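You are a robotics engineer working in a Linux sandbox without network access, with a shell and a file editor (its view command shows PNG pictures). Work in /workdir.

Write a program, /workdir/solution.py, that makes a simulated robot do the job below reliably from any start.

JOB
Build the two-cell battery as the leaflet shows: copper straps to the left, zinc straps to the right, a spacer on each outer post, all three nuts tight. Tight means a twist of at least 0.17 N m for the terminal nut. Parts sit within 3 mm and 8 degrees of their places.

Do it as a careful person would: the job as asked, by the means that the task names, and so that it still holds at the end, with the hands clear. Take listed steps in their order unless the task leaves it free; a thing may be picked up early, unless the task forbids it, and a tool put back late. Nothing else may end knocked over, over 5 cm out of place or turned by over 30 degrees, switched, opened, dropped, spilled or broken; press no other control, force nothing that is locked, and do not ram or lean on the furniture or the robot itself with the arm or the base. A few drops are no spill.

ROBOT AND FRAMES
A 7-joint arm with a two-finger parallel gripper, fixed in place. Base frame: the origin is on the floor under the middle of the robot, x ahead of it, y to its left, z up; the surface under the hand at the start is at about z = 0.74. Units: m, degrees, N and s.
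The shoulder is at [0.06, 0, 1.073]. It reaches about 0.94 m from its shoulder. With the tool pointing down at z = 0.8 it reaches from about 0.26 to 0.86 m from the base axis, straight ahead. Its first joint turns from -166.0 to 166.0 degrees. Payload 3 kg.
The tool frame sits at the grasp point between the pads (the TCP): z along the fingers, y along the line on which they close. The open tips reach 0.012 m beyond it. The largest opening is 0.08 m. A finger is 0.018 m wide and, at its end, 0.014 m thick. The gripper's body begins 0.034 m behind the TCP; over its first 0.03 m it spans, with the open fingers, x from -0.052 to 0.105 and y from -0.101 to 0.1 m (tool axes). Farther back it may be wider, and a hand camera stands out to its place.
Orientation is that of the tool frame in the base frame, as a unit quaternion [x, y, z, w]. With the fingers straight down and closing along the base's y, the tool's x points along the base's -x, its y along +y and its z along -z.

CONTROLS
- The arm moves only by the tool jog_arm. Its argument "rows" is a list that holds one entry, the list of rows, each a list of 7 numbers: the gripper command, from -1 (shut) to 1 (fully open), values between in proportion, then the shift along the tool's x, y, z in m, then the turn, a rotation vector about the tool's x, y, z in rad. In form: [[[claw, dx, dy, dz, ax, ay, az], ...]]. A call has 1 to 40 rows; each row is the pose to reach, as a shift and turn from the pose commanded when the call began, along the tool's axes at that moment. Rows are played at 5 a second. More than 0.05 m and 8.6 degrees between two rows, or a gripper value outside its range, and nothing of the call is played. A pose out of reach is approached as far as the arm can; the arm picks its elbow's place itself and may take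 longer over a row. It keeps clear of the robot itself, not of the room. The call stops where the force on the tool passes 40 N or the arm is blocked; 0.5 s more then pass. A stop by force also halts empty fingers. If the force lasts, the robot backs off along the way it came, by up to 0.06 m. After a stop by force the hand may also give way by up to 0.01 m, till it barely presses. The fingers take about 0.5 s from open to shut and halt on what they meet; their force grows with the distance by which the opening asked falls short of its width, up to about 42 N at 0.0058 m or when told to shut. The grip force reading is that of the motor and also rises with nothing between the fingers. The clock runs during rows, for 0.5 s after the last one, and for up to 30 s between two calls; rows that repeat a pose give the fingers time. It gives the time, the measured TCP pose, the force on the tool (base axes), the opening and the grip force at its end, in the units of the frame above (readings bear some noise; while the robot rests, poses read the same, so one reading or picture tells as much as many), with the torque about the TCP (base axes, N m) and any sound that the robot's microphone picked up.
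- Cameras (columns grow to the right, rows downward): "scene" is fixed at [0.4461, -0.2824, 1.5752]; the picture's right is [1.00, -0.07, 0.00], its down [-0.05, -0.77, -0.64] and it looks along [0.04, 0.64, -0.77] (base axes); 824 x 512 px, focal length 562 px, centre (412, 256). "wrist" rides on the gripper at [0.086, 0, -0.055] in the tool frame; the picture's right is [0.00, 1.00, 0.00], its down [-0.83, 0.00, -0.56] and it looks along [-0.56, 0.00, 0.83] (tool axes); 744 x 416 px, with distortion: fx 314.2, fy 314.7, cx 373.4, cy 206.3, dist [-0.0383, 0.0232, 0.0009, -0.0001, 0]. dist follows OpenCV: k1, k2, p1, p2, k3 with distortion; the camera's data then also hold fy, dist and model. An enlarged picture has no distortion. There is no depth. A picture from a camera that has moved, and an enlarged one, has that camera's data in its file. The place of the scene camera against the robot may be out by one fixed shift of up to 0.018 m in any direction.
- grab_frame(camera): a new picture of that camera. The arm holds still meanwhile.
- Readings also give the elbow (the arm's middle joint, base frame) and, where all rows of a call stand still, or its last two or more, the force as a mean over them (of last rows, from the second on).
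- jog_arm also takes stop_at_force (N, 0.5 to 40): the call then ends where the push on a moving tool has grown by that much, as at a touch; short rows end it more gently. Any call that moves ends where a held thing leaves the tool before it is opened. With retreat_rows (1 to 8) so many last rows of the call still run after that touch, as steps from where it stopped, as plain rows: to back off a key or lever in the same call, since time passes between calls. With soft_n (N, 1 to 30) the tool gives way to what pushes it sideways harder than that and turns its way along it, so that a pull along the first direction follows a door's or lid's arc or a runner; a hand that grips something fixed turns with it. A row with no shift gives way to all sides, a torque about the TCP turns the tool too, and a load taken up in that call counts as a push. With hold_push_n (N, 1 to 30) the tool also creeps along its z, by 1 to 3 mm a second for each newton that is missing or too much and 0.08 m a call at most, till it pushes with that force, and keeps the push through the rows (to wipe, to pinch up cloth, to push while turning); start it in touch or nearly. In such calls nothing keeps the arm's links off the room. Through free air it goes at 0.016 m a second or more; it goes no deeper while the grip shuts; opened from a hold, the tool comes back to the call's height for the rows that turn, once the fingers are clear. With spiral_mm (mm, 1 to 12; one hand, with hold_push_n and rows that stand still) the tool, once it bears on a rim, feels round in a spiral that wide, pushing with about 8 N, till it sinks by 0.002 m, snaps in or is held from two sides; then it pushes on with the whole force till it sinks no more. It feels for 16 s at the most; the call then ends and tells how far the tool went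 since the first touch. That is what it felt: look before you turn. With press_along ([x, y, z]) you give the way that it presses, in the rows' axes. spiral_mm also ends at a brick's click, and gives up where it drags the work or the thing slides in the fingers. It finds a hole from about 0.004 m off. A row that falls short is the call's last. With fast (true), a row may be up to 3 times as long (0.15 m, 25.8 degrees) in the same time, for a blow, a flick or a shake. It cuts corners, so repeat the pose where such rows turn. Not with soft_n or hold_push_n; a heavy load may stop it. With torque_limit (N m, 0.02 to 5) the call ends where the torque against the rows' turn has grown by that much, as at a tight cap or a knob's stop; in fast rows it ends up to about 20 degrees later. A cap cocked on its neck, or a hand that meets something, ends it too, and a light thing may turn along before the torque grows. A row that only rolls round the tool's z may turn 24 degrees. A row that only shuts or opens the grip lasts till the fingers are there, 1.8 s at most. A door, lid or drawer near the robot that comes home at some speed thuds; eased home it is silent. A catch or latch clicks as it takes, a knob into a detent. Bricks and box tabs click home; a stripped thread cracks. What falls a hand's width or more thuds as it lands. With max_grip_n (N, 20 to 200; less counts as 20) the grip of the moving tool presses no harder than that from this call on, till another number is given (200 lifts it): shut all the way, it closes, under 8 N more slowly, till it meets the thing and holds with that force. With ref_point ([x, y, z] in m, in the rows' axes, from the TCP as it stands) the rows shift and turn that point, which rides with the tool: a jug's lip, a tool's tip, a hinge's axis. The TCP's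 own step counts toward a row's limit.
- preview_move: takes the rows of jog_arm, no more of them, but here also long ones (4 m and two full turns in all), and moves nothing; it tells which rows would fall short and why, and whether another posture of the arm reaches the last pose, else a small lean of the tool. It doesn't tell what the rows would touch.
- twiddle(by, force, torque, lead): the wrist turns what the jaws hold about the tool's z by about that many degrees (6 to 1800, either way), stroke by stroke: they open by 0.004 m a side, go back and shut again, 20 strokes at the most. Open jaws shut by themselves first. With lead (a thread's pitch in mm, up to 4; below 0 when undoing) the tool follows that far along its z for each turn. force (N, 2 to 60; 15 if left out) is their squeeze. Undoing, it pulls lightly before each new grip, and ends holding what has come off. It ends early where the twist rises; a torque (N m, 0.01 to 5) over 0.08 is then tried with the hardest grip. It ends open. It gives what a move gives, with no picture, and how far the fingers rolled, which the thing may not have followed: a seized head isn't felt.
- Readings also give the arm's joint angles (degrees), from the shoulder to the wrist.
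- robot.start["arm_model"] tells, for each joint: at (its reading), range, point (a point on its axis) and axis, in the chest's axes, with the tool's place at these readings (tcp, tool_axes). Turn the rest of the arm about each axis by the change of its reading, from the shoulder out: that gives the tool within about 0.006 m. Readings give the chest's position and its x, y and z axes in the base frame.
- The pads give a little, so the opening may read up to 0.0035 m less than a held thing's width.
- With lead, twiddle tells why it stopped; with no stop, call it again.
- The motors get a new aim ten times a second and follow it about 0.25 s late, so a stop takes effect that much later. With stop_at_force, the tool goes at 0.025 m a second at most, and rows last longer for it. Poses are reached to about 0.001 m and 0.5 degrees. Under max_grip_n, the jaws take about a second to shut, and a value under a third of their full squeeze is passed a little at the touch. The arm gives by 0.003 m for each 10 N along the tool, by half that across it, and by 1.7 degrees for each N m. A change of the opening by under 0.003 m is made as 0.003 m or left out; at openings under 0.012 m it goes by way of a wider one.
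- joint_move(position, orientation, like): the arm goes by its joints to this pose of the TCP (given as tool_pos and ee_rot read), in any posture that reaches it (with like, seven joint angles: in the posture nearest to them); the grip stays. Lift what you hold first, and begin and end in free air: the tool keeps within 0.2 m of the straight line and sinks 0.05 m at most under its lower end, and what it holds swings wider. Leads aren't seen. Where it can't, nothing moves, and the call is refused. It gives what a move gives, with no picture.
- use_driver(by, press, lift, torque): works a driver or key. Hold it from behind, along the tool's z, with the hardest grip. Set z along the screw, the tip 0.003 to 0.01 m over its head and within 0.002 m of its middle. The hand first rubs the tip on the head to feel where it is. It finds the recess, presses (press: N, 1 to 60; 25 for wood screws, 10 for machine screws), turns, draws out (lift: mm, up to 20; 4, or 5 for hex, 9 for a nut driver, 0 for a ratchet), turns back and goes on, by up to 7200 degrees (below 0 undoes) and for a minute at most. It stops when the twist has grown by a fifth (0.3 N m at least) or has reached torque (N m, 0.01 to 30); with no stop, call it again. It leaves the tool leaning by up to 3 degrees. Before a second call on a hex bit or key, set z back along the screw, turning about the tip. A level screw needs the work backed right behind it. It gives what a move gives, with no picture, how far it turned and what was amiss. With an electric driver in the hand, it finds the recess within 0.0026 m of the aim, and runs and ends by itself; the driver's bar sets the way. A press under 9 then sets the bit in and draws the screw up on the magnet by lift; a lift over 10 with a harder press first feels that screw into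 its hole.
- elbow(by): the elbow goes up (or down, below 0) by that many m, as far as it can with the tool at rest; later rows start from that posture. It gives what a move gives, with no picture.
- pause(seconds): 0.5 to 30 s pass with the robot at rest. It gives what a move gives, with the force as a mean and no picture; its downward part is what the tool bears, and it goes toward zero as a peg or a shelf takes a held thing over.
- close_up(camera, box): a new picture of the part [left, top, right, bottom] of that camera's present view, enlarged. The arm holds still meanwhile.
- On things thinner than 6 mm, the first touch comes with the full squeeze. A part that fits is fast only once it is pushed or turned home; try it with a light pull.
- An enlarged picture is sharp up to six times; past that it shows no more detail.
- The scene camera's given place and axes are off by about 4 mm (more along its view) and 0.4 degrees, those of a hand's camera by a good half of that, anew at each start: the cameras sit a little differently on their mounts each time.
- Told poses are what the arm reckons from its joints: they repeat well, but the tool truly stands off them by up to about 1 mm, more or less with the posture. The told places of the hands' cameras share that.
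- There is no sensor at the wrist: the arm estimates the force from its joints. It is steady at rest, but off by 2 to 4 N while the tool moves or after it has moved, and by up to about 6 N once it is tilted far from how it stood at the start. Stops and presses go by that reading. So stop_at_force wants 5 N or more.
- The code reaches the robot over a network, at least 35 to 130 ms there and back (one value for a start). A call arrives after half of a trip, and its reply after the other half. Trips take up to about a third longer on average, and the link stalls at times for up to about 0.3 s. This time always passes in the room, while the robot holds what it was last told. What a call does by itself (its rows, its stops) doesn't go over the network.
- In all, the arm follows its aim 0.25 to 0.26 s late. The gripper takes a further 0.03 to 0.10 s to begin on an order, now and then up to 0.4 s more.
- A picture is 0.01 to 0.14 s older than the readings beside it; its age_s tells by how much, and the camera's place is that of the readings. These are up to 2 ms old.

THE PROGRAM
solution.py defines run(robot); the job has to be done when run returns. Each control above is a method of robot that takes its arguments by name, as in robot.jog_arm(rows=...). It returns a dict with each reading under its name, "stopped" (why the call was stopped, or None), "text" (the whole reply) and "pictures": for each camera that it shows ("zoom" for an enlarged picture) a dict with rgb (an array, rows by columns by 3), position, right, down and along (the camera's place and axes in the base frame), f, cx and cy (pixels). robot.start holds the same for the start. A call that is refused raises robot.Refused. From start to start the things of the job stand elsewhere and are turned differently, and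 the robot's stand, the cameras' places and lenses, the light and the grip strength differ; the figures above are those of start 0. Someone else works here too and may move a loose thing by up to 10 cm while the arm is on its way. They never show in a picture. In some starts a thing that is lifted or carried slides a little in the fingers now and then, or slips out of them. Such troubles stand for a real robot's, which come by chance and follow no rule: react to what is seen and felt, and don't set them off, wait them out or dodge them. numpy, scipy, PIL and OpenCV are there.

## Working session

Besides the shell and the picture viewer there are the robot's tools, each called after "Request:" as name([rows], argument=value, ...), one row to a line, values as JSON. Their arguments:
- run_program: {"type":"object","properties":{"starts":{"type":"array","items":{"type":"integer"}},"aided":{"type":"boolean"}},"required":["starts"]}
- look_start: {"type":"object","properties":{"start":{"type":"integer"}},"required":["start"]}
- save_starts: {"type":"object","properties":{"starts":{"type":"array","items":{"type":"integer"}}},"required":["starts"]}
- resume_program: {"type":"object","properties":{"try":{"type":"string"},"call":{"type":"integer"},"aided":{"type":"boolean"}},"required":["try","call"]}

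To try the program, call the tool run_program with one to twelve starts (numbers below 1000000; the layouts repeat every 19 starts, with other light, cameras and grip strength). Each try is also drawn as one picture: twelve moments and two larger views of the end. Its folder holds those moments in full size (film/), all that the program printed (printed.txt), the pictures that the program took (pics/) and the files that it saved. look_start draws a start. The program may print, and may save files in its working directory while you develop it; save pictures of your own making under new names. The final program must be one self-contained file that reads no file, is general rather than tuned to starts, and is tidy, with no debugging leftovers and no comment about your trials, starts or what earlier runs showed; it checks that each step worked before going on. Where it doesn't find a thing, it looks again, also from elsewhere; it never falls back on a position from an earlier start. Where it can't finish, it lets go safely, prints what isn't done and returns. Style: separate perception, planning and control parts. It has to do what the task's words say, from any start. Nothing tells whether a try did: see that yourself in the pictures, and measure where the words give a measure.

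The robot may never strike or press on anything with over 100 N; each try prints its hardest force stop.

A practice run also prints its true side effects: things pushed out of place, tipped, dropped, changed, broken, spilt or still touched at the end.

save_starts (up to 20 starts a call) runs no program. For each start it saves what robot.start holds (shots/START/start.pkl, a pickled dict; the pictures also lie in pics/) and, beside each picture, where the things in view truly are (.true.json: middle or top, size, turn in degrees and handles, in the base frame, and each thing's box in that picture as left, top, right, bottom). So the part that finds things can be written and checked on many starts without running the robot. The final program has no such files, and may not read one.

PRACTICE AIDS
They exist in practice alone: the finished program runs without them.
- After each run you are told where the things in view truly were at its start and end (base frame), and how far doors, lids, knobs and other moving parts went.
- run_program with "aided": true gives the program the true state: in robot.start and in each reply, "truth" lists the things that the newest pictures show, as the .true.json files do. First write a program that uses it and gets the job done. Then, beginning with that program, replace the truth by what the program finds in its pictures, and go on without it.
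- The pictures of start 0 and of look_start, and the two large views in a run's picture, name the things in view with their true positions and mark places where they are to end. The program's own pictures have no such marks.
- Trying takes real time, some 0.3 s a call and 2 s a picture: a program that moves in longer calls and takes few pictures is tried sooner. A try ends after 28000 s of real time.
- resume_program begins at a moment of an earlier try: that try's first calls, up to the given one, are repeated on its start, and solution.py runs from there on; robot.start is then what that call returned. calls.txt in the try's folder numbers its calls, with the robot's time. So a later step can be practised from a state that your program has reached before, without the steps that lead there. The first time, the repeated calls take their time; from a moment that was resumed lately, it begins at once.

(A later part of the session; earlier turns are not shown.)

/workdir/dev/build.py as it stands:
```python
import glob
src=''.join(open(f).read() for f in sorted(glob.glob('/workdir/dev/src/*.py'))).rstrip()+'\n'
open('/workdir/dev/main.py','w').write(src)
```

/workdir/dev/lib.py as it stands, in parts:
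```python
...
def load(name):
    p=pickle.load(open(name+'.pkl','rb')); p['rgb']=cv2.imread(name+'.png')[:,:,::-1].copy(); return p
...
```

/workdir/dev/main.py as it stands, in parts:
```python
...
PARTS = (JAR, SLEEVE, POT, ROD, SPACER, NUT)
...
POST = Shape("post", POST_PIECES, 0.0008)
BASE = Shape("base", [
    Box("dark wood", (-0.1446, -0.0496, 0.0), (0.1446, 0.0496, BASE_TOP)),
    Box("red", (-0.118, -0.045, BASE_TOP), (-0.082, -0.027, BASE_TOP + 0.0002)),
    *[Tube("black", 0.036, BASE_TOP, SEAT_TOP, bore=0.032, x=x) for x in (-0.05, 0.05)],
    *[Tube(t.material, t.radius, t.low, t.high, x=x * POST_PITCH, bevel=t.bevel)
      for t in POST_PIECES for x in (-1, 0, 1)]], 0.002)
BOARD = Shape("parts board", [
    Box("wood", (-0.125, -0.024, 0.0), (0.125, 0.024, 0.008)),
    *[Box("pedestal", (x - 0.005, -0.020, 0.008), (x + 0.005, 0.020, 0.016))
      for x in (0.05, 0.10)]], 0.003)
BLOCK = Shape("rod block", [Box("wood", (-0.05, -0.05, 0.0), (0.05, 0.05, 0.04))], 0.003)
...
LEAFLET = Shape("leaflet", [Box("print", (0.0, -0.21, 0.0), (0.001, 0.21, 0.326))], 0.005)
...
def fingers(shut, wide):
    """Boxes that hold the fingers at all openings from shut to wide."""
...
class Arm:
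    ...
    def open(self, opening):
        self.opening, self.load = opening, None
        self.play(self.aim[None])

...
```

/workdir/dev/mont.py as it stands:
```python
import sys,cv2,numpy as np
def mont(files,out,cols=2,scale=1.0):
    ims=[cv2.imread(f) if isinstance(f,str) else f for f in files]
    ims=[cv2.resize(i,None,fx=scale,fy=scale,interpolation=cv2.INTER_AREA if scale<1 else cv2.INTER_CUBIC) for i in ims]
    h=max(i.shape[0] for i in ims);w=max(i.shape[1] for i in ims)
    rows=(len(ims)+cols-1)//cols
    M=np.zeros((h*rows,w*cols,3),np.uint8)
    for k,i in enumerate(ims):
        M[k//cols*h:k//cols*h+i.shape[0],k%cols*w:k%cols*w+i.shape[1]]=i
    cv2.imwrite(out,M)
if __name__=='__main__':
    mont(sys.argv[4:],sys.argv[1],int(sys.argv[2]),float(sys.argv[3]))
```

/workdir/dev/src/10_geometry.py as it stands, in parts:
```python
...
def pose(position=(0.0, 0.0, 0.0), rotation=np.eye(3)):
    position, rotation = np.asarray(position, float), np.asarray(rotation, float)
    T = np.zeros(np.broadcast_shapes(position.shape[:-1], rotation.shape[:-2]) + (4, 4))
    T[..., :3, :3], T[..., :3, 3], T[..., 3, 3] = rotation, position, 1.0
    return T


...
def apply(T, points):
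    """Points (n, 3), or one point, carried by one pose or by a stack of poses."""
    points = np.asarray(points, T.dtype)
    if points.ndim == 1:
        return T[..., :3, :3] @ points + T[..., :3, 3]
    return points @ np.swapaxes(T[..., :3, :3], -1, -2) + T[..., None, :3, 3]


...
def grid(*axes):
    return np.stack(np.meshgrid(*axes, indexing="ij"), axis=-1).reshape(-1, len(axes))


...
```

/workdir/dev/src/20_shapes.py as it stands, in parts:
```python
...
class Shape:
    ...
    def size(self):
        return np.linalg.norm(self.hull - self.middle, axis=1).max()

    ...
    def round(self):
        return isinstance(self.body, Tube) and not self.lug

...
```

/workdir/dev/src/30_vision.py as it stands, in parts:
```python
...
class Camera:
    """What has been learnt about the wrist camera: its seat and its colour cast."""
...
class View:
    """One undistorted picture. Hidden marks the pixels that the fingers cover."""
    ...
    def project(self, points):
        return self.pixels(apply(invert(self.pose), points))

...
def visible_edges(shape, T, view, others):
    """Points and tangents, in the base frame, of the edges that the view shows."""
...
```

```bash
cd /workdir; grep -v "^#.* look" runs/011_start19/log.txt | sed -e 's/ F=\[/ F[/' | cut -c1-250 | sed -n '12,75p'
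```

```text
  search rod block  q0.75 s4.0 [0.773 0.138 0.741] l0 TRUTH d=[0.6 -0.5 1.1] tilt 0 | q0.75 s4.0 [0.773 0.138 0.741] l0 TRUTH d=[0.6 -0.5 1.1] tilt 0 | q0.75 s4.0 [0.773 0.138 0.741] l0 TRUTH d=[0.6 -0.5 1.1] tilt 0 | q0.75 s4.0 [0.773 0.138 0.741] l
  search parts board  q0.71 s4.0 [0.476 0.19  0.741] l0 TRUTH d=[0.2 -0.8 1.2] tilt 0 | q0.65 s4.0 [0.476 0.19  0.741] l0 TRUTH d=[0.3 -1.0 1.4] tilt 0
  search copper sleeve  q0.68 s3.6 [0.423 0.455 0.739] l0 TRUTH d=[-0.2 -0.9 -0.7] tilt 0 dyaw 1.0 | q0.64 s3.2 [0.401 0.627 0.74 ] l0 TRUTH d=[-0.1 -0.5 0.4] tilt 0 dyaw 1.9
  search porous pot  q0.72 s2.1 [0.56  0.009 0.742] l0 TRUTH d=[0.4 -0.4 2.4] tilt 0 | q0.65 s4.0 [0.67  0.379 0.742] l0 TRUTH d=[-0.6 -0.8 2.1] tilt 0
  search zinc rod  q0.66 s3.0 [0.737 0.146 0.746] l0 TRUTH d=[-0.0 -0.2 1.4] tilt 0 dyaw 0.4 | q0.63 s3.2 [0.781 0.174 0.746] l0 TRUTH d=[-0.5 -0.1 1.5] tilt 0 dyaw 0.4
  search nut  q0.77 s3.4 [0.503 0.239 0.741] l0 TRUTH d=[-0.2 -1.2 0.7] tilt 0 | q0.77 s3.4 [0.503 0.239 0.74 ] l0 TRUTH d=[-0.1 -1.2 0.4] tilt 0 | q0.77 s3.4 [0.503 0.239 0.741] l0 TRUTH d=[-0.1 -1.2 0.7] tilt 0 | q0.76 s3.4 [0.503 0.239 0.741] l0 T
  search spacer  q0.77 s4.0 [0.511 0.154 0.758] l0 TRUTH d=[-0.0 -1.0 1.8] tilt 0 | q0.77 s4.0 [0.511 0.154 0.758] l0 TRUTH d=[-0.0 -1.0 1.8] tilt 0 | q0.74 s4.0 [0.546 0.118 0.758] l0 TRUTH d=[0.6 -0.1 1.6] tilt 0 | q0.49 s4.0 [0.605 0.217 0.752] l0
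  search jar  q0.67 s3.9 [0.354 0.495 0.739] l0 TRUTH d=[-0.1 -1.0 -0.5] tilt 0 | q0.61 s3.4 [0.372 0.367 0.74 ] l0 TRUTH d=[-0.6 -0.7 0.4] tilt 0
  search nut anyhow q0.77 s3.2 [0.33  0.308 0.741] l0 TRUTH d=[-0.5 -1.3 1.2] tilt 0 | q0.78 s3.2 [0.329 0.308 0.741] l0 TRUTH d=[-0.6 -1.2 0.9] tilt 0 | q0.66 s3.4 [0.329 0.308 0.759] l177 TRUTH d=[-0.3 -1.2 4.9] tilt 0 | q0.65 s3.4 [0.329 0.308 0.7
== left jar direct cost 1.8 depth 0.0180 off 0.0000 tilt 0/0 roll 61/69 r 0.58 at [0.354 0.495 0.739]  [real 109 cpu 34 s 338 MB]
#21 jog n=17  t=69 p=[0.3532, 0.4953, 0.8462] F[-0.3, -1.5, 0.6] w=0.0799 j=[34, 27, 25, 121, -20, 36, -47]  
  locate jar q0.71 s1.00 moved [-0.4 0.3 0.3] rot [ 0.1 -0.   0. ] lean 0.1 TRUTH d=[-0.4 -0.6 -0.2] tilt 0
#23 jog n=3  t=70 p=[0.3535, 0.4948, 0.8472] F[-0.4, -0.7, -0.1] w=0.0690 j=[34, 27, 25, 121, -20, 36, -47]  
#24 jog n=15 {'stop_at_force': 8.0} t=74 p=[0.353, 0.4956, 0.7922] F[-0.9, 0.5, 1.0] w=0.0690 j=[38, 34, 20, 120, -23, 30, -45]  
#25 jog n=1 {'max_grip_n': 22.0} t=75 p=[0.353, 0.4955, 0.7921] F[-1.0, 0.6, 1.3] w=0.0585 j=[38, 34, 20, 120, -23, 30, -45]  
#26 jog n=21  t=79 p=[0.5282, 0.3432, 0.9319] F[-0.5, 0.8, -0.4] w=0.0585 j=[17, 17, 20, 120, -8, 45, -63]  
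  locate_held jar q0.68 s0.73 moved [-0.9 -0.4 0.0] rot [0.4 0.4 0.1] lean 0.6 TRUTH d=[-0.7 -1.2 -0.1] tilt 0
#28 jog n=1  t=80 p=[0.5284, 0.3446, 0.9318] F[-1.4, -0.1, -1.0] w=0.0585 j=[17, 17, 20, 120, -9, 45, -62]  
#29 jog n=29 {'stop_at_force': 8.0} t=87 p=[0.5288, 0.3443, 0.8043] F[-0.3, -1.0, 1.6] w=0.0585 j=[21, 32, 15, 119, -17, 31, -57]  
#30 jog n=1  t=88 p=[0.5286, 0.3443, 0.8034] F[0.0, -0.5, 0.9] w=0.0687 j=[21, 32, 15, 119, -17, 31, -57]  
#31 jog n=10 {'stop_at_force': 8.0} t=90 p=[0.5286, 0.3452, 0.8338] F[-0.4, -0.4, -1.5] w=0.0687 j=[20, 28, 17, 120, -15, 34, -58]  
#32 jog n=4  t=92 p=[0.528, 0.3453, 0.8591] F[1.0, -0.1, -1.4] w=0.0796 j=[19, 25, 18, 120, -14, 37, -59]  
  locate jar q0.81 s0.79 moved [0.5 -0.8 0.6] rot [-0.1  0.3  0. ] lean 0.1 TRUTH d=[-0.2 -0.7 0.4] tilt 0
  SITS left jar [-0.3 -0.8 0.6] lean 0.3 yaw 0.0
== right jar direct cost 1.9 depth 0.0180 off 0.0000 tilt 0/0 roll 10/-42 r 0.48 at [0.372 0.367 0.74 ]  [real 174 cpu 36 s 338 MB]
#34 jog n=20  t=98 p=[0.3723, 0.3671, 0.847] F[-0.1, -0.4, 0.8] w=0.0796 j=[30, 14, 18, 141, -10, 26, -3]  
  locate jar q0.70 s1.00 moved [-0.3 -0.0 0.0] rot [-0.1 -0.1 -0. ] lean 0.1 TRUTH d=[-0.9 -0.8 0.4] tilt 0
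#36 jog n=3  t=99 p=[0.3723, 0.3671, 0.8473] F[1.1, -0.3, -0.5] w=0.0687 j=[30, 14, 18, 141, -10, 27, -3]  
#37 jog n=15 {'stop_at_force': 8.0} t=103 p=[0.3719, 0.3675, 0.7926] F[0.4, -1.8, 0.7] w=0.0687 j=[33, 22, 14, 139, -16, 20, 1]  
#38 jog n=1 {'max_grip_n': 22.0} t=104 p=[0.3719, 0.3675, 0.7925] F[0.1, -1.6, 0.8] w=0.0575 j=[33, 22, 14, 139, -16, 20, 1]  
#39 jog n=24  t=109 p=[0.5985, 0.273, 0.9312] F[0.1, -0.4, -1.3] w=0.0575 j=[21, 19, 6, 115, -3, 46, 43]  
  locate_held jar q0.70 s0.71 moved [0.3 -1.0 -0.1] rot [ 0.5 -0.5 -0.2] lean 0.9 TRUTH d=[-1.2 -0.9 0.1] tilt 0
#41 jog n=1  t=110 p=[0.5986, 0.2741, 0.9318] F[-0.3, 0.1, -1.4] w=0.0575 j=[21, 19, 6, 114, -2, 46, 43]  
#42 jog n=29 {'stop_at_force': 8.0} t=117 p=[0.5989, 0.2744, 0.8048] F[-1.0, -0.3, 0.9] w=0.0575 j=[22, 33, 5, 114, -4, 32, 44]  
#43 jog n=1  t=118 p=[0.599, 0.2743, 0.8035] F[-1.0, -0.7, -0.3] w=0.0687 j=[22, 34, 5, 114, -4, 33, 44]  
#44 jog n=10 {'stop_at_force': 8.0} t=120 p=[0.5989, 0.2743, 0.8345] F[0.8, -0.1, -1.2] w=0.0687 j=[22, 30, 5, 115, -3, 36, 44]  
#45 jog n=4  t=122 p=[0.5988, 0.2739, 0.8585] F[0.6, -0.4, -0.7] w=0.0796 j=[21, 27, 6, 115, -3, 38, 43]  
  locate jar q0.79 s0.88 moved [-0.5 0.6 0.4] rot [-0.3  0.1  0. ] lean 0.1 TRUTH d=[-1.4 -0.9 0.5] tilt 0
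  SITS right jar [-0.1 0.8 0.4] lean 0.3 yaw 0.0
== left copper sleeve direct cost 1.6 depth 0.0130 off 0.0000 tilt 0/0 roll -9/-66 r 0.71 at [0.401 0.627 0.74 ]  [real 223 cpu 42 s 338 MB]
#47 jog n=25  t=132 p=[0.4, 0.6272, 0.864] F[0.3, 0.1, 2.0] w=0.0796 j=[45, 45, 21, 85, -19, 53, 19]  
  locate copper sleeve q0.69 s0.79 moved [-0.0 -0.7 0.1] rot [-0.3  0.3 -1.4] lean 0.1 TRUTH d=[-0.4 -0.9 0.5] tilt 0 dyaw 0.6
#49 jog n=3  t=134 p=[0.4001, 0.626, 0.8639] F[1.0, 0.4, 0.5] w=0.0592 j=[45, 45, 20, 86, -18, 52, 20]  
#50 jog n=15 {'stop_at_force': 8.0} t=137 p=[0.4005, 0.6262, 0.809] F[0.7, -0.4, 1.4] w=0.0592 j=[46, 50, 19, 85, -20, 48, 21]  
#51 jog n=1 {'max_grip_n': 22.0} t=138 p=[0.4006, 0.6263, 0.8093] F[0.2, -0.4, 1.1] w=0.0483 j=[46, 50, 19, 85, -20, 48, 21]  
#52 jog n=25  t=144 p=[0.5276, 0.3444, 0.9484] F[-1.0, 0.7, -2.1] w=0.0483 j=[31, 14, 6, 119, -2, 47, 68]  
  locate_held copper sleeve q0.68 s0.62 moved [-0.0 -1.1 0.6] rot [0.5 0.3 0.3] lean 0.7 TRUTH d=[-0.7 -0.6 0.9] tilt 0 dyaw 0.5
#54 jog n=1  t=145 p=[0.5278, 0.3447, 0.9479] F[-0.6, 1.0, 0.3] w=0.0483 j=[31, 14, 6, 120, -2, 46, 68]  
#55 jog n=24 {'stop_at_force': 8.0} t=151 p=[0.528, 0.3449, 0.8483] F[0.5, -0.1, 0.7] w=0.0483 j=[31, 25, 5, 121, -3, 34, 69]  
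  locate_held copper sleeve q0.64 s0.57 moved [0.1 -0.1 -0.4] rot [0.1 0.1 0. ] lean 0.2 TRUTH d=[-1.0 -0.7 0.4] tilt 0 dyaw 0.1
  fit_shape post q0.64 s0.50 moved [0.2 0.3 -0.0] rot [-0. -0.  0.] lean 0.2 
#57 jog n=1  t=152 p=[0.528, 0.3448, 0.8481] F[0.4, -0.1, 0.8] w=0.0483 j=[31, 25, 5, 121, -3, 34, 69]  
#58 jog n=8 {'stop_at_force': 8.0} t=154 p=[0.5282, 0.3452, 0.8251] F[-1.2, 0.1, 2.2] w=0.0483 j=[32, 28, 5, 121, -4, 31, 69]  
#59 jog n=1  t=155 p=[0.528, 0.3453, 0.8242] F[-0.5, 0.0, 1.2] w=0.0585 j=[32, 28, 5, 121, -4, 31, 69]  
#60 jog n=10 {'stop_at_force': 8.0} t=157 p=[0.5279, 0.3451, 0.8542] F[0.6, -0.2, -1.7] w=0.0585 j=[31, 24, 5, 121, -3, 34, 69]  
#61 jog n=4  t=159 p=[0.5271, 0.3452, 0.879] F[-0.3, -0.7, -0.8] w=0.0799 j=[31, 21, 5, 121, -3, 37, 68]  
  locate copper sleeve q0.66 s0.74 moved [0.1 -0.1 0.9] rot [ 0.2 -0.1  0.1] lean 0.1 TRUTH d=[-0.7 -0.5 0.7] tilt 0 dyaw 0.2
  SITS left copper sleeve [0.0 -0.3 0.9] lean 0.2 yaw 0.1
== right copper sleeve direct cost 2.5 depth 0.0130 off 0.0000 tilt 0/0 roll 142/-102 r 0.58 at [0.423 0.455 0.739]  [real 275 cpu 45 s 338 MB]
#63 jog n=22  t=166 p=[0.4734, 0.4011, 0.8924] F[0.0, 0.7, 0.4] w=0.0799 j=[19, 21, 25, 122, -14, 39, -32]  
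#64 jog n=22  t=171 p=[0.4224, 0.4538, 0.8633] F[0.3, -0.1, 0.4] w=0.0799 j=[10, 31, 42, 120, -31, 41, -121]  
  locate copper sleeve q0.79 s0.82 moved [0.2 0.6 1.3] rot [-0.1  0.5 -0.6] lean 0.1 TRUTH d=[0.2 -0.3 0.5] tilt 0 dyaw 0.4
#66 jog n=3  t=172 p=[0.4231, 0.4545, 0.8642] F[-0.8, 0.4, -0.1] w=0.0585 j=[10, 31, 42, 119, -31, 42, -120]  
#67 jog n=15 {'stop_at_force': 8.0} t=176 p=[0.4236, 0.455, 0.8095] F[0.9, 0.3, 1.5] w=0.0585 j=[14, 37, 36, 118, -37, 37, -117]  
```

```bash
cd /workdir; grep -E "^==|SITS|NOT SE|!!|STOP|POST|post" runs/011_start19/log.txt | cut -c1-200 | head -60;  grep -A32 "== left nut" runs/011_start19/log.txt | cut -c1-230 | tail -24
```

```text
== left jar direct cost 1.8 depth 0.0180 off 0.0000 tilt 0/0 roll 61/69 r 0.58 at [0.354 0.495 0.739]  [real 109 cpu 34 s 338 MB]
  SITS left jar [-0.3 -0.8 0.6] lean 0.3 yaw 0.0
== right jar direct cost 1.9 depth 0.0180 off 0.0000 tilt 0/0 roll 10/-42 r 0.48 at [0.372 0.367 0.74 ]  [real 174 cpu 36 s 338 MB]
  SITS right jar [-0.1 0.8 0.4] lean 0.3 yaw 0.0
== left copper sleeve direct cost 1.6 depth 0.0130 off 0.0000 tilt 0/0 roll -9/-66 r 0.71 at [0.401 0.627 0.74 ]  [real 223 cpu 42 s 338 MB]
  fit_shape post q0.64 s0.50 moved [0.2 0.3 -0.0] rot [-0. -0.  0.] lean 0.2 
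  SITS left copper sleeve [0.0 -0.3 0.9] lean 0.2 yaw 0.1
== right copper sleeve direct cost 2.5 depth 0.0130 off 0.0000 tilt 0/0 roll 142/-102 r 0.58 at [0.423 0.455 0.739]  [real 275 cpu 45 s 338 MB]
  fit_shape post q0.76 s0.48 moved [0.1 0.2 -0.1] rot [-0.  0.  0.] lean 0.2 
  SITS right copper sleeve [0.5 0.4 0.4] lean 0.3 yaw 0.6
== left porous pot direct cost 2.2 depth 0.0080 off 0.0000 tilt 0/0 roll 44/99 r 0.50 at [0.56  0.009 0.742]  [real 345 cpu 50 s 338 MB]
#90 jog n=28 {'stop_at_force': 8.0} t=234 p=[0.5303, 0.3429, 0.8436] F=[-1.6, -0.7, 1.9] w=0.0330 j=[9, 28, 27, 121, -21, 34, -85] STOP stopped in row 28: the force on the tool changed by as much as w
  SITS left porous pot [-0.5 -0.3 1.4] lean 0.2 yaw 0.0
== right porous pot direct cost 1.9 depth 0.0105 off 0.0000 tilt 0/0 roll 43/-27 r 0.72 at [0.67  0.379 0.742]  [real 393 cpu 54 s 338 MB]
  SITS right porous pot [0.7 -0.7 1.6] lean 0.2 yaw 0.0
== left spacer direct cost 1.9 depth 0.0055 off 0.0000 tilt 0/0 roll 31/49 r 0.50 at [0.546 0.118 0.758]  [real 436 cpu 57 s 338 MB]
  fit_shape post q0.79 s0.33 moved [0.6 1.1 -0.6] rot [-0.  0. -0.] lean 0.2 
  SITS left spacer [0.2 0.2 1.7] lean 0.2 yaw 0.0
== right spacer direct cost 1.9 depth 0.0055 off 0.0000 tilt 0/0 roll 26/38 r 0.48 at [0.511 0.154 0.758]  [real 480 cpu 58 s 338 MB]
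  fit_shape post q0.79 s0.50 moved [0.2 0.7 -0.9] rot [ 0.  0. -0.] lean 0.2 
  SITS right spacer [0.5 -0.6 0.9] lean 0.2 yaw 0.0
== left zinc rod direct cost 0.3 depth 0.0180 off 0.0000 tilt 0/0 roll 109/99 r 0.74 at [0.781 0.174 0.746]  [real 516 cpu 59 s 338 MB]
  fit_shape post q0.75 s0.27 moved [0.5 -0.0 0.0] rot [ 0. -0. -0.] lean 0.2 
  SITS left zinc rod [0.9 0.8 0.7] lean 0.2 yaw -0.2
== right zinc rod direct cost 0.2 depth 0.0180 off 0.0000 tilt 0/0 roll 110/108 r 0.69 at [0.737 0.146 0.746]  [real 563 cpu 60 s 338 MB]
  fit_shape post q0.52 s0.45 moved [0.6 -0.4 0.6] rot [-0.  0.  0.] lean 0.2 
  SITS right zinc rod [0.7 0.4 0.5] lean 0.2 yaw -0.3
== left nut direct cost 0.5 depth 0.0130 off 0.0030 tilt 0/0 roll 42/94 r 0.41 at [0.33  0.308 0.741]  [real 610 cpu 62 s 338 MB]
  fit_shape post q0.80 s0.25 moved [0.1 0.5 -0.1] rot [-0. -0.  0.] lean 0.2 
#183 jog n=6 {'stop_at_force': 8.0} t=402 p=[0.4921, 0.3816, 0.8689] F=[-0.1, -0.5, 0.3] w=0.0221 j=[9, 26, 32, 121, -24, 39, -82] STOP stopped in row 6: the force on the tool changed by as much as wa
  SITS left nut [0.5 0.4 6.8] lean 0.2 yaw 0.0
!! left nut: there is no clear way
!! left nut: the arm stopped on its way: the pose was not reached
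!! left nut: the arm stopped on its way: the pose was not reached
!! left nut: the arm stopped on its way: the pose was not reached
!! left nut: the arm stopped on its way: the pose was not reached
!! left nut: the arm stopped on its way: the pose was not reached
!! left nut: the arm stopped on its way: the pose was not reached
!! left nut: the arm stopped on its way: the pose was not reached
!! left nut: the arm stopped on its way: the pose was not reached
!! Stopped: the left nut did not work out
!! Not done: left nut, middle nut, right nut
  locate_held nut q0.79 s0.55 moved [-1.3 -0.0 0.8] rot [-0.4  0.7 -5. ] lean 0.4 TRUTH d=[0.1 -1.1 0.6] tilt 0
#179 jog n=4  t=397 p=[0.4922, 0.382, 0.8914] F=[-0.2, 0.4, -1.1] w=0.0221 j=[8, 23, 34, 121, -21, 41, -84]  
#180 jog n=6 {'stop_at_force': 8.0} t=399 p=[0.4919, 0.3822, 0.8773] F=[-0.8, -1.4, 0.3] w=0.0221 j=[9, 25, 33, 121, -23, 40, -83]  
#181 look v048 f=718
  locate_held nut q0.73 s0.55 moved [-0.1 0.2 -0.7] rot [-0.1  0.1  0.6] lean 0.1 TRUTH d=[-0.1 -0.7 0.5] tilt 1
  fit_shape post q0.80 s0.25 moved [0.1 0.5 -0.1] rot [-0. -0.  0.] lean 0.2 
#182 jog n=1  t=400 p=[0.4918, 0.3819, 0.8782] F=[-0.9, -0.7, -0.4] w=0.0221 j=[9, 25, 33, 121, -23, 40, -82]  
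#183 jog n=6 {'stop_at_force': 8.0} t=402 p=[0.4921, 0.3816, 0.8689] F=[-0.1, -0.5, 0.3] w=0.0221 j=[9, 26, 32, 121, -24, 39, -82] STOP stopped in row 6: the force on the tool changed by as much as was asked; the commanded pose no
#184 jog n=1  t=403 p=[0.4923, 0.3827, 0.869] F=[-0.1, -0.2, 0.4] w=0.0333 j=[9, 26, 32, 121, -24, 39, -82]  
#185 jog n=10 {'stop_at_force': 8.0} t=405 p=[0.492, 0.3823, 0.8988] F=[-0.1, -0.2, -1.2] w=0.0333 j=[8, 22, 35, 121, -20, 42, -84]  
#186 jog n=4  t=406 p=[0.4918, 0.3829, 0.9244] F=[0.2, 0.7, -0.2] w=0.0799 j=[7, 20, 36, 120, -18, 45, -85]  
#187 look v049 f=1391
  locate nut q0.80 s0.84 moved [0.6 -0.6 0.9] rot [-0.2  0.1 -0. ] lean 0.0 TRUTH d=[-0.8 -0.7 0.5] tilt 0
  SITS left nut [0.5 0.4 6.8] lean 0.2 yaw 0.0
#188 jog n=11  t=410 p=[0.4929, 0.3802, 0.9036] F=[1.1, 0.5, 0.7] w=0.0330 j=[15, 20, 27, 121, -14, 41, -35]  
#189 jog n=10 {'stop_at_force': 8.0} t=412 p=[0.4931, 0.3805, 0.874] F=[0.2, -0.9, 1.3] w=0.0330 j=[16, 24, 26, 121, -17, 38, -34]  
#190 twi n=0 {'by': 1800.0, 'force': 15.0, 'torque': 0.28, 'lead': np.float64(1.0)} t=473 p=[0.4934, 0.3805, 0.871] F=[-0.9, -0.2, 0.1] w=0.0350 j=[77, 27, -36, 121, 25, 40, 118]  {'fingers rolled': 1080.0, 'strokes': 7}
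#191 jog n=10 {'stop_at_force': 8.0} t=476 p=[0.494, 0.3808, 0.9012] F=[1.1, -0.2, -1.1] w=0.0350 j=[82, 24, -42, 120, 24, 43, 119]  
#192 look v050 f=1314
  locate nut q0.63 s0.87 moved [-0.2 1.2 0.2] rot [ 0.  0. -0.] lean 0.0 TRUTH d=[-1.0 0.5 1.2] tilt 0
!! left nut: there is no clear way
#193 jog n=1  t=477 p=[0.4941, 0.3807, 0.901] F=[1.0, -0.2, -1.1] w=0.0449 j=[82, 24, -42, 120, 24, 43, 119]  
#194 jog n=10 {'stop_at_force': 8.0} t=479 p=[0.4936, 0.3798, 0.9312] F=[0.3, 0.4, -0.5] w=0.0449 j=[89, 23, -50, 120, 24, 47, 119]  
#195 jog n=19  t=482 p=[0.4927, 0.3813, 0.9332] F=[0.0, 1.2, 0.0] w=0.0799 j=[110, 91, -99, 113, 87, 101, 119]  {'out of reach, approached as far as the arm can': 'row 6 (row 6: joint 7 at its end (1 is at the shoulder); short by 
```

```bash
cd /workdir; cat > dev/lg.sh <<'E'
#!/bin/bash
# lg.sh run from-pattern nlines : compact log excerpt
grep -A$3 -m1 -E "$2" runs/$1/log.txt | sed -e "s/{'stop_at_force': 8.0}/feel/" -e 's/ j=\[[^]]*\]//' -e 's/STOP stopped in/STOP/' -e 's/: the force on the tool changed by as much.*/ touch/' -e 's/, / /g' | cut -c1-${4:-170}
E
chmod +x dev/lg.sh; dev/lg.sh 011_start23 "== right copper" 75
```

```text
== right copper sleeve direct cost 1.8 depth 0.0116 off 0.0003 tilt 10/10 roll 6/-68 r 0.80 at [0.45  0.703 0.74 ]  [real 270 cpu 37 s 332 MB]
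#64 jog n=24  t=163 p=[0.4453 0.6939 0.8647] F=[-1.3 1.2 -0.6] w=0.0795  
#65 look v020 f=660
  locate copper sleeve q0.77 s0.80 moved [-0.0 -0.7 -0.0] rot [-0.3  0.1 -1.3] lean 0.2 TRUTH d=[-0.3 0.7 0.3] tilt 0 dyaw 0.4
#66 jog n=3  t=164 p=[0.4454 0.6932 0.8647] F=[-1.2 1.5 -0.2] w=0.0611  
#67 jog n=15 feel t=168 p=[0.4496 0.7012 0.8112] F=[-0.5 -0.1 -1.1] w=0.0577  
#68 jog n=1 {'max_grip_n': 22.0} t=169 p=[0.4497 0.7012 0.8111] F=[-0.4 -0.4 -1.4] w=0.0485  
#69 jog n=27  t=175 p=[0.5988 0.4165 0.95] F=[-0.1 2.9 -2.4] w=0.0485  
#70 look v021 f=455
  locate_held copper sleeve q0.68 s0.53 moved [-0.2 -0.9 -0.0] rot [0.3 0.1 0.5] lean 0.6 TRUTH d=[-0.4 -0.6 0.5] tilt 0 dyaw 0.8
#71 jog n=1  t=176 p=[0.5993 0.4169 0.9501] F=[0.1 3.0 -2.7] w=0.0485  
#72 jog n=24 feel t=182 p=[0.599 0.4167 0.8502] F=[0.3 2.0 -1.1] w=0.0485  
#73 look v022 f=456
  locate_held copper sleeve q0.57 s0.44 moved [-0.9 0.9 0.0] rot [ 0.7 -0.4  0.7] lean 0.7 TRUTH d=[-1.9 0.7 0.8] tilt 0 dyaw 1.0
  fit_shape post q0.71 s0.55 moved [0.0 -0.0 0.3] rot [ 0.  0. -0.] lean 0.1 
#74 jog n=1  t=183 p=[0.5993 0.4153 0.8502] F=[-0.4 1.2 -1.3] w=0.0485  
#75 jog n=8 feel t=184 p=[0.5986 0.4162 0.8417] F=[-0.6 2.1 -1.3] w=0.0485 STOP row 5 touch
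#76 jog n=14  t=188 p=[0.5987 0.415 0.9513] F=[0.2 1.3 -2.2] w=0.0485  
#77 look v023 f=453
  locate_held copper sleeve q0.68 s0.53 moved [0.7 -0.5 -0.2] rot [-0.6 -0.2 -0.4] lean 0.7 TRUTH d=[-1.2 -0.1 0.8] tilt 1 dyaw 0.5
#78 jog n=1  t=189 p=[0.5992 0.4154 0.9514] F=[0.5 1.7 -1.8] w=0.0485  
#79 jog n=24 feel t=194 p=[0.5999 0.4158 0.8512] F=[1.1 1.5 -2.4] w=0.0485  
#80 look v024 f=453
  locate_held copper sleeve q0.58 s0.45 moved [-1.2 0.9 0.0] rot [ 0.5 -0.3  0.6] lean 0.2 TRUTH d=[-2.1 0.1 0.6] tilt 0 dyaw 0.4
  fit_shape post q0.73 s0.55 moved [0.0 0.1 -0.1] rot [ 0.  0. -0.] lean 0.1 
#81 jog n=1  t=195 p=[0.5999 0.4149 0.8511] F=[0.0 1.9 -1.5] w=0.0485  
#82 jog n=8 feel t=197 p=[0.6015 0.4143 0.8417] F=[0.7 1.3 -2.5] w=0.0485 STOP row 6 touch
#83 jog n=14  t=200 p=[0.6015 0.4145 0.9514] F=[0.8 0.8 -2.8] w=0.0485  
#84 look v025 f=450
  locate_held copper sleeve q0.65 s0.55 moved [-1.1 0.5 0.1] rot [ 0.9 -4.7 -0.5] lean 4.3 TRUTH d=[-0.3 0.1 0.1] tilt 4 dyaw 0.4
#85 jog n=4  t=202 p=[0.5984 0.4169 0.9515] F=[-1.2 0.7 0.2] w=0.0485  
#86 jog n=24 feel t=207 p=[0.5981 0.4177 0.8509] F=[2.2 1.9 -1.7] w=0.0485  
#87 look v026 f=421
  locate_held copper sleeve q0.55 s0.45 moved [-1.3 1.0 0.4] rot [-0.4  0.1 -0.2] lean 0.4 TRUTH d=[-1.8 1.0 0.8] tilt 0 dyaw 0.1
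  fit_shape post q0.74 s0.57 moved [-0.1 0.2 0.3] rot [ 0.  0. -0.] lean 0.1 
#88 jog n=1  t=208 p=[0.6 0.4163 0.8504] F=[1.8 3.1 -1.1] w=0.0485  
#89 jog n=8 feel t=210 p=[0.5992 0.4172 0.8427] F=[0.3 1.0 1.0] w=0.0485 STOP row 5 touch
#90 jog n=14  t=213 p=[0.6 0.4164 0.9501] F=[-0.5 1.1 -1.4] w=0.0485  
!! right copper sleeve: the part does not go down
#91 jog n=19  t=218 p=[0.3008 0.4898 0.953] F=[-0.6 1.9 -2.7] w=0.0485  
#92 jog n=6  t=220 p=[0.2178 0.5101 0.9505] F=[2.2 0.3 -0.7] w=0.0485  
#93 look v027 f=416
  locate_held copper sleeve q0.73 s0.56 moved [-0.8 -0.4 0.7] rot [ 0.4 -1.5  0.1] lean 1.5 TRUTH d=[-0.1 -1.1 1.5] tilt 2 dyaw 0.1
#94 jog n=1  t=221 p=[0.2191 0.5097 0.9501] F=[1.7 0.6 -1.2] w=0.0485  
#95 jog n=32 feel t=228 p=[0.2196 0.51 0.8109] F=[-0.5 0.5 2.0] w=0.0485  
#96 jog n=1  t=229 p=[0.2189 0.5092 0.8099] F=[-0.5 0.8 1.4] w=0.0585  
#97 jog n=10 feel t=231 p=[0.2231 0.5017 0.8385] F=[-0.7 1.7 -0.5] w=0.0585  
#98 jog n=4  t=233 p=[0.2271 0.4955 0.8628] F=[1.1 2.1 0.4] w=0.0799  
#99 jog n=1  t=233 p=[0.227 0.4956 0.8627] F=[1.2 2.2 0.5] w=0.0799  
#100 jog n=10 feel t=236 p=[0.2309 0.4878 0.8912] F=[-1.0 -0.3 -1.4] w=0.0799  
#101 jog n=17  t=240 p=[0.2155 0.4854 0.9689] F=[0.5 1.9 -2.7] w=0.0799  
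#102 look v028 f=311
#103 jog n=16  t=244 p=[0.2355 0.4843 0.968] F=[-0.4 2.2 -3.2] w=0.0799  
#104 look v029 f=311
  locate rod block q0.55 s0.06 moved [0.5 1.8 0.0] rot [ 0.1 -0.1 -1.5] lean 0.0 
  locate parts board q0.75 s0.67 moved [0.5 -0.3 -0.5] rot [-0.1 -0.  -0.1] lean 0.0 TRUTH d=[0.2 0.4 0.2] tilt 0
  locate porous pot q0.00 s0.00 moved [0.0 0.0 0.0] rot [ 0.1 -0.2  0. ] lean 0.0 TRUTH d=[-0.2 0.1 2.7] tilt 0
  locate porous pot q0.00 s0.00 moved [0.0 0.0 0.0] rot [-0.2 -0.1 -0. ] lean 0.0 TRUTH d=[0.3 0.1 1.9] tilt 0
  locate zinc rod q0.00 s0.00 moved [0.0 0.0 0.0] rot [-0. -0. -0.] lean 0.0 TRUTH d=[0.4 -0.3 0.7] tilt 0 dyaw -0.0
  locate zinc rod q0.00 s0.00 moved [0.0 0.0 0.0] rot [-0. -0.  0.] lean 0.0 TRUTH d=[0.2 -0.2 0.4] tilt 0 dyaw -0.2
  locate nut q0.80 s0.91 moved [0.8 -0.4 -0.3] rot [ 0.  0. -0.] lean 0.0 TRUTH d=[1.3 -0.0 -0.3] tilt 0
  locate nut q0.79 s1.70 moved [-0.6 -0.3 -0.0] rot [-0. -0.  0.] lean 0.0 TRUTH d=[-0.6 -0.3 0.5] tilt 0
  locate nut q0.75 s1.16 moved [-0.5 -0.3 0.4] rot [-0. -0.  0.] lean 0.0 TRUTH d=[-0.9 -0.3 0.9] tilt 0
  locate spacer q0.76 s0.98 moved [0.0 -0.3 0.0] rot [-0. -0.  0.] lean 0.0 TRUTH d=[-0.1 0.2 1.0] tilt 0
  locate spacer q0.00 s0.00 moved [0.0 0.0 0.0] rot [-0.  0. -0.] lean 0.0 TRUTH d=[0.6 0.3 0.7] tilt 0
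  locate copper sleeve q0.68 s1.75 moved [1.6 1.0 -0.4] rot [-0.1  0.  -0.6] lean 0.1 TRUTH d=[-0.5 -0.1 -0.4] tilt 0 dyaw -0.6
== right copper sleeve direct cost 1.4 depth 0.0130 off 0.0000 tilt 0/0 roll 47/-68 r 0.53 at [0.219 0.511 0.74 ]  [real 402 cpu 42 s 332 MB]
#105 jog n=12  t=249 p=[0.2184 0.5106 0.8624] F=[1.8 1.1 -1.4] w=0.0799  
#106 look v030 f=655
  locate copper sleeve q0.78 s0.80 moved [-0.5 -0.3 0.7] rot [0.1 0.1 0.7] lean 0.1 TRUTH d=[-0.8 -0.4 0.3] tilt 0 dyaw 0.1
#107 jog n=3  t=250 p=[0.2182 0.5097 0.8637] F=[0.7 1.7 -1.8] w=0.0588  
#108 jog n=15 feel t=254 p=[0.2177 0.5101 0.8083] F=[-0.4 2.4 -0.3] w=0.0588  
#109 jog n=1 {'max_grip_n': 22.0} t=256 p=[0.2178 0.5103 0.8084] F=[-0.1 2.3 -0.3] w=0.0485  
#110 jog n=29  t=262 p=[0.5161 0.4348 0.9479] F=[-0.8 0.9 -1.7] w=0.0485  
#111 jog n=6  t=264 p=[0.5986 0.4137 0.9482] F=[0.2 1.7 -1.0] w=0.0485  
#112 look v031 f=493
```

```bash
cd /workdir; cat >> dev/tools.py <<'E'
SHAPES={s.name:s for s in (*PARTS,BASE,BOARD,BLOCK,LEAFLET,POST)}
def rv(d,name):
    p=pickle.load(open(f'{d}/{name}.pkl','rb')); cam=Camera(); cam.seat=p['seat']; cam.cast=p['cast']
    p['rgb']=cv2.imread(f'{d}/{name}.png')[:,:,::-1].copy(); T=pose(p['tp'],p['tR'])
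    corners=[grid(*zip(np.add(b.low,-.0007),np.add(b.high,.0007))) for b in fingers(p['w'],p['w'])]
    v=View(p,cam,[apply(T,c) for c in corners]); v.truth=p['truth']; v.tool=T; v.w=p['w']; v.name=name; return v
def fits_of(d,name):
    return [dict(kind=k,shape=SHAPES[s],guess=g,pose=T,q=q,seen=se,others=[(SHAPES[n],P) for n,P in o]) for k,s,vs,g,T,q,se,o in pickle.load(open(d+'/fits.pkl','rb')) if name in vs]
def overlay(v,items,scale=2,gain=1.0,size=(760,560)):
    k=min(size[0]/v.width,size[1]/v.height)
    im=cv2.resize(np.clip(v.rgb[:,:,::-1]*gain,0,255).astype(np.uint8),None,fx=k,fy=k,interpolation=cv2.INTER_CUBIC)
    for it,col in zip(items,[(0,255,0),(255,255,0),(0,0,255),(255,0,255)]*9):
        P,t,_=visible_edges(it[0],it[1],v,it[2] if len(it)>2 else ())
        for u,w in (v.project(P)[0]+.5)*k-.5: cv2.circle(im,(int(round(u)),int(round(w))),1,col,-1)
    cv2.putText(im,v.name,(5,18),0,.6,(255,255,255),1)
    out=np.zeros((size[1],size[0],3),np.uint8); out[:im.shape[0],:im.shape[1]]=im[:size[1],:size[0]]; return out
def sheet(ims,cols=2,out='/tmp/m.png'):
    ims=ims+[np.zeros_like(ims[0])]*(-len(ims)%cols)
    cv2.imwrite(out,np.vstack([np.hstack(ims[k:k+cols]) for k in range(0,len(ims),cols)]))
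E
cat > dev/show.py <<'E'
# show.py run view... : pictures with the fits drawn in
import sys; sys.path.insert(0,'/workdir/dev')
from tools import *
d='/workdir/runs/'+sys.argv[1]; ims=[]
for n in sys.argv[2:]:
    plain=n.endswith('p'); n='v%03d'%int(n.rstrip('p')); v=rv(d,n)
    ims.append(overlay(v,[] if plain else [(f['shape'],f['pose'],f['others']) for f in fits_of(d,n)]))
sheet(ims)
E
python dev/show.py 011_start23 21 22 22p 26
```

```text
(no output)
```

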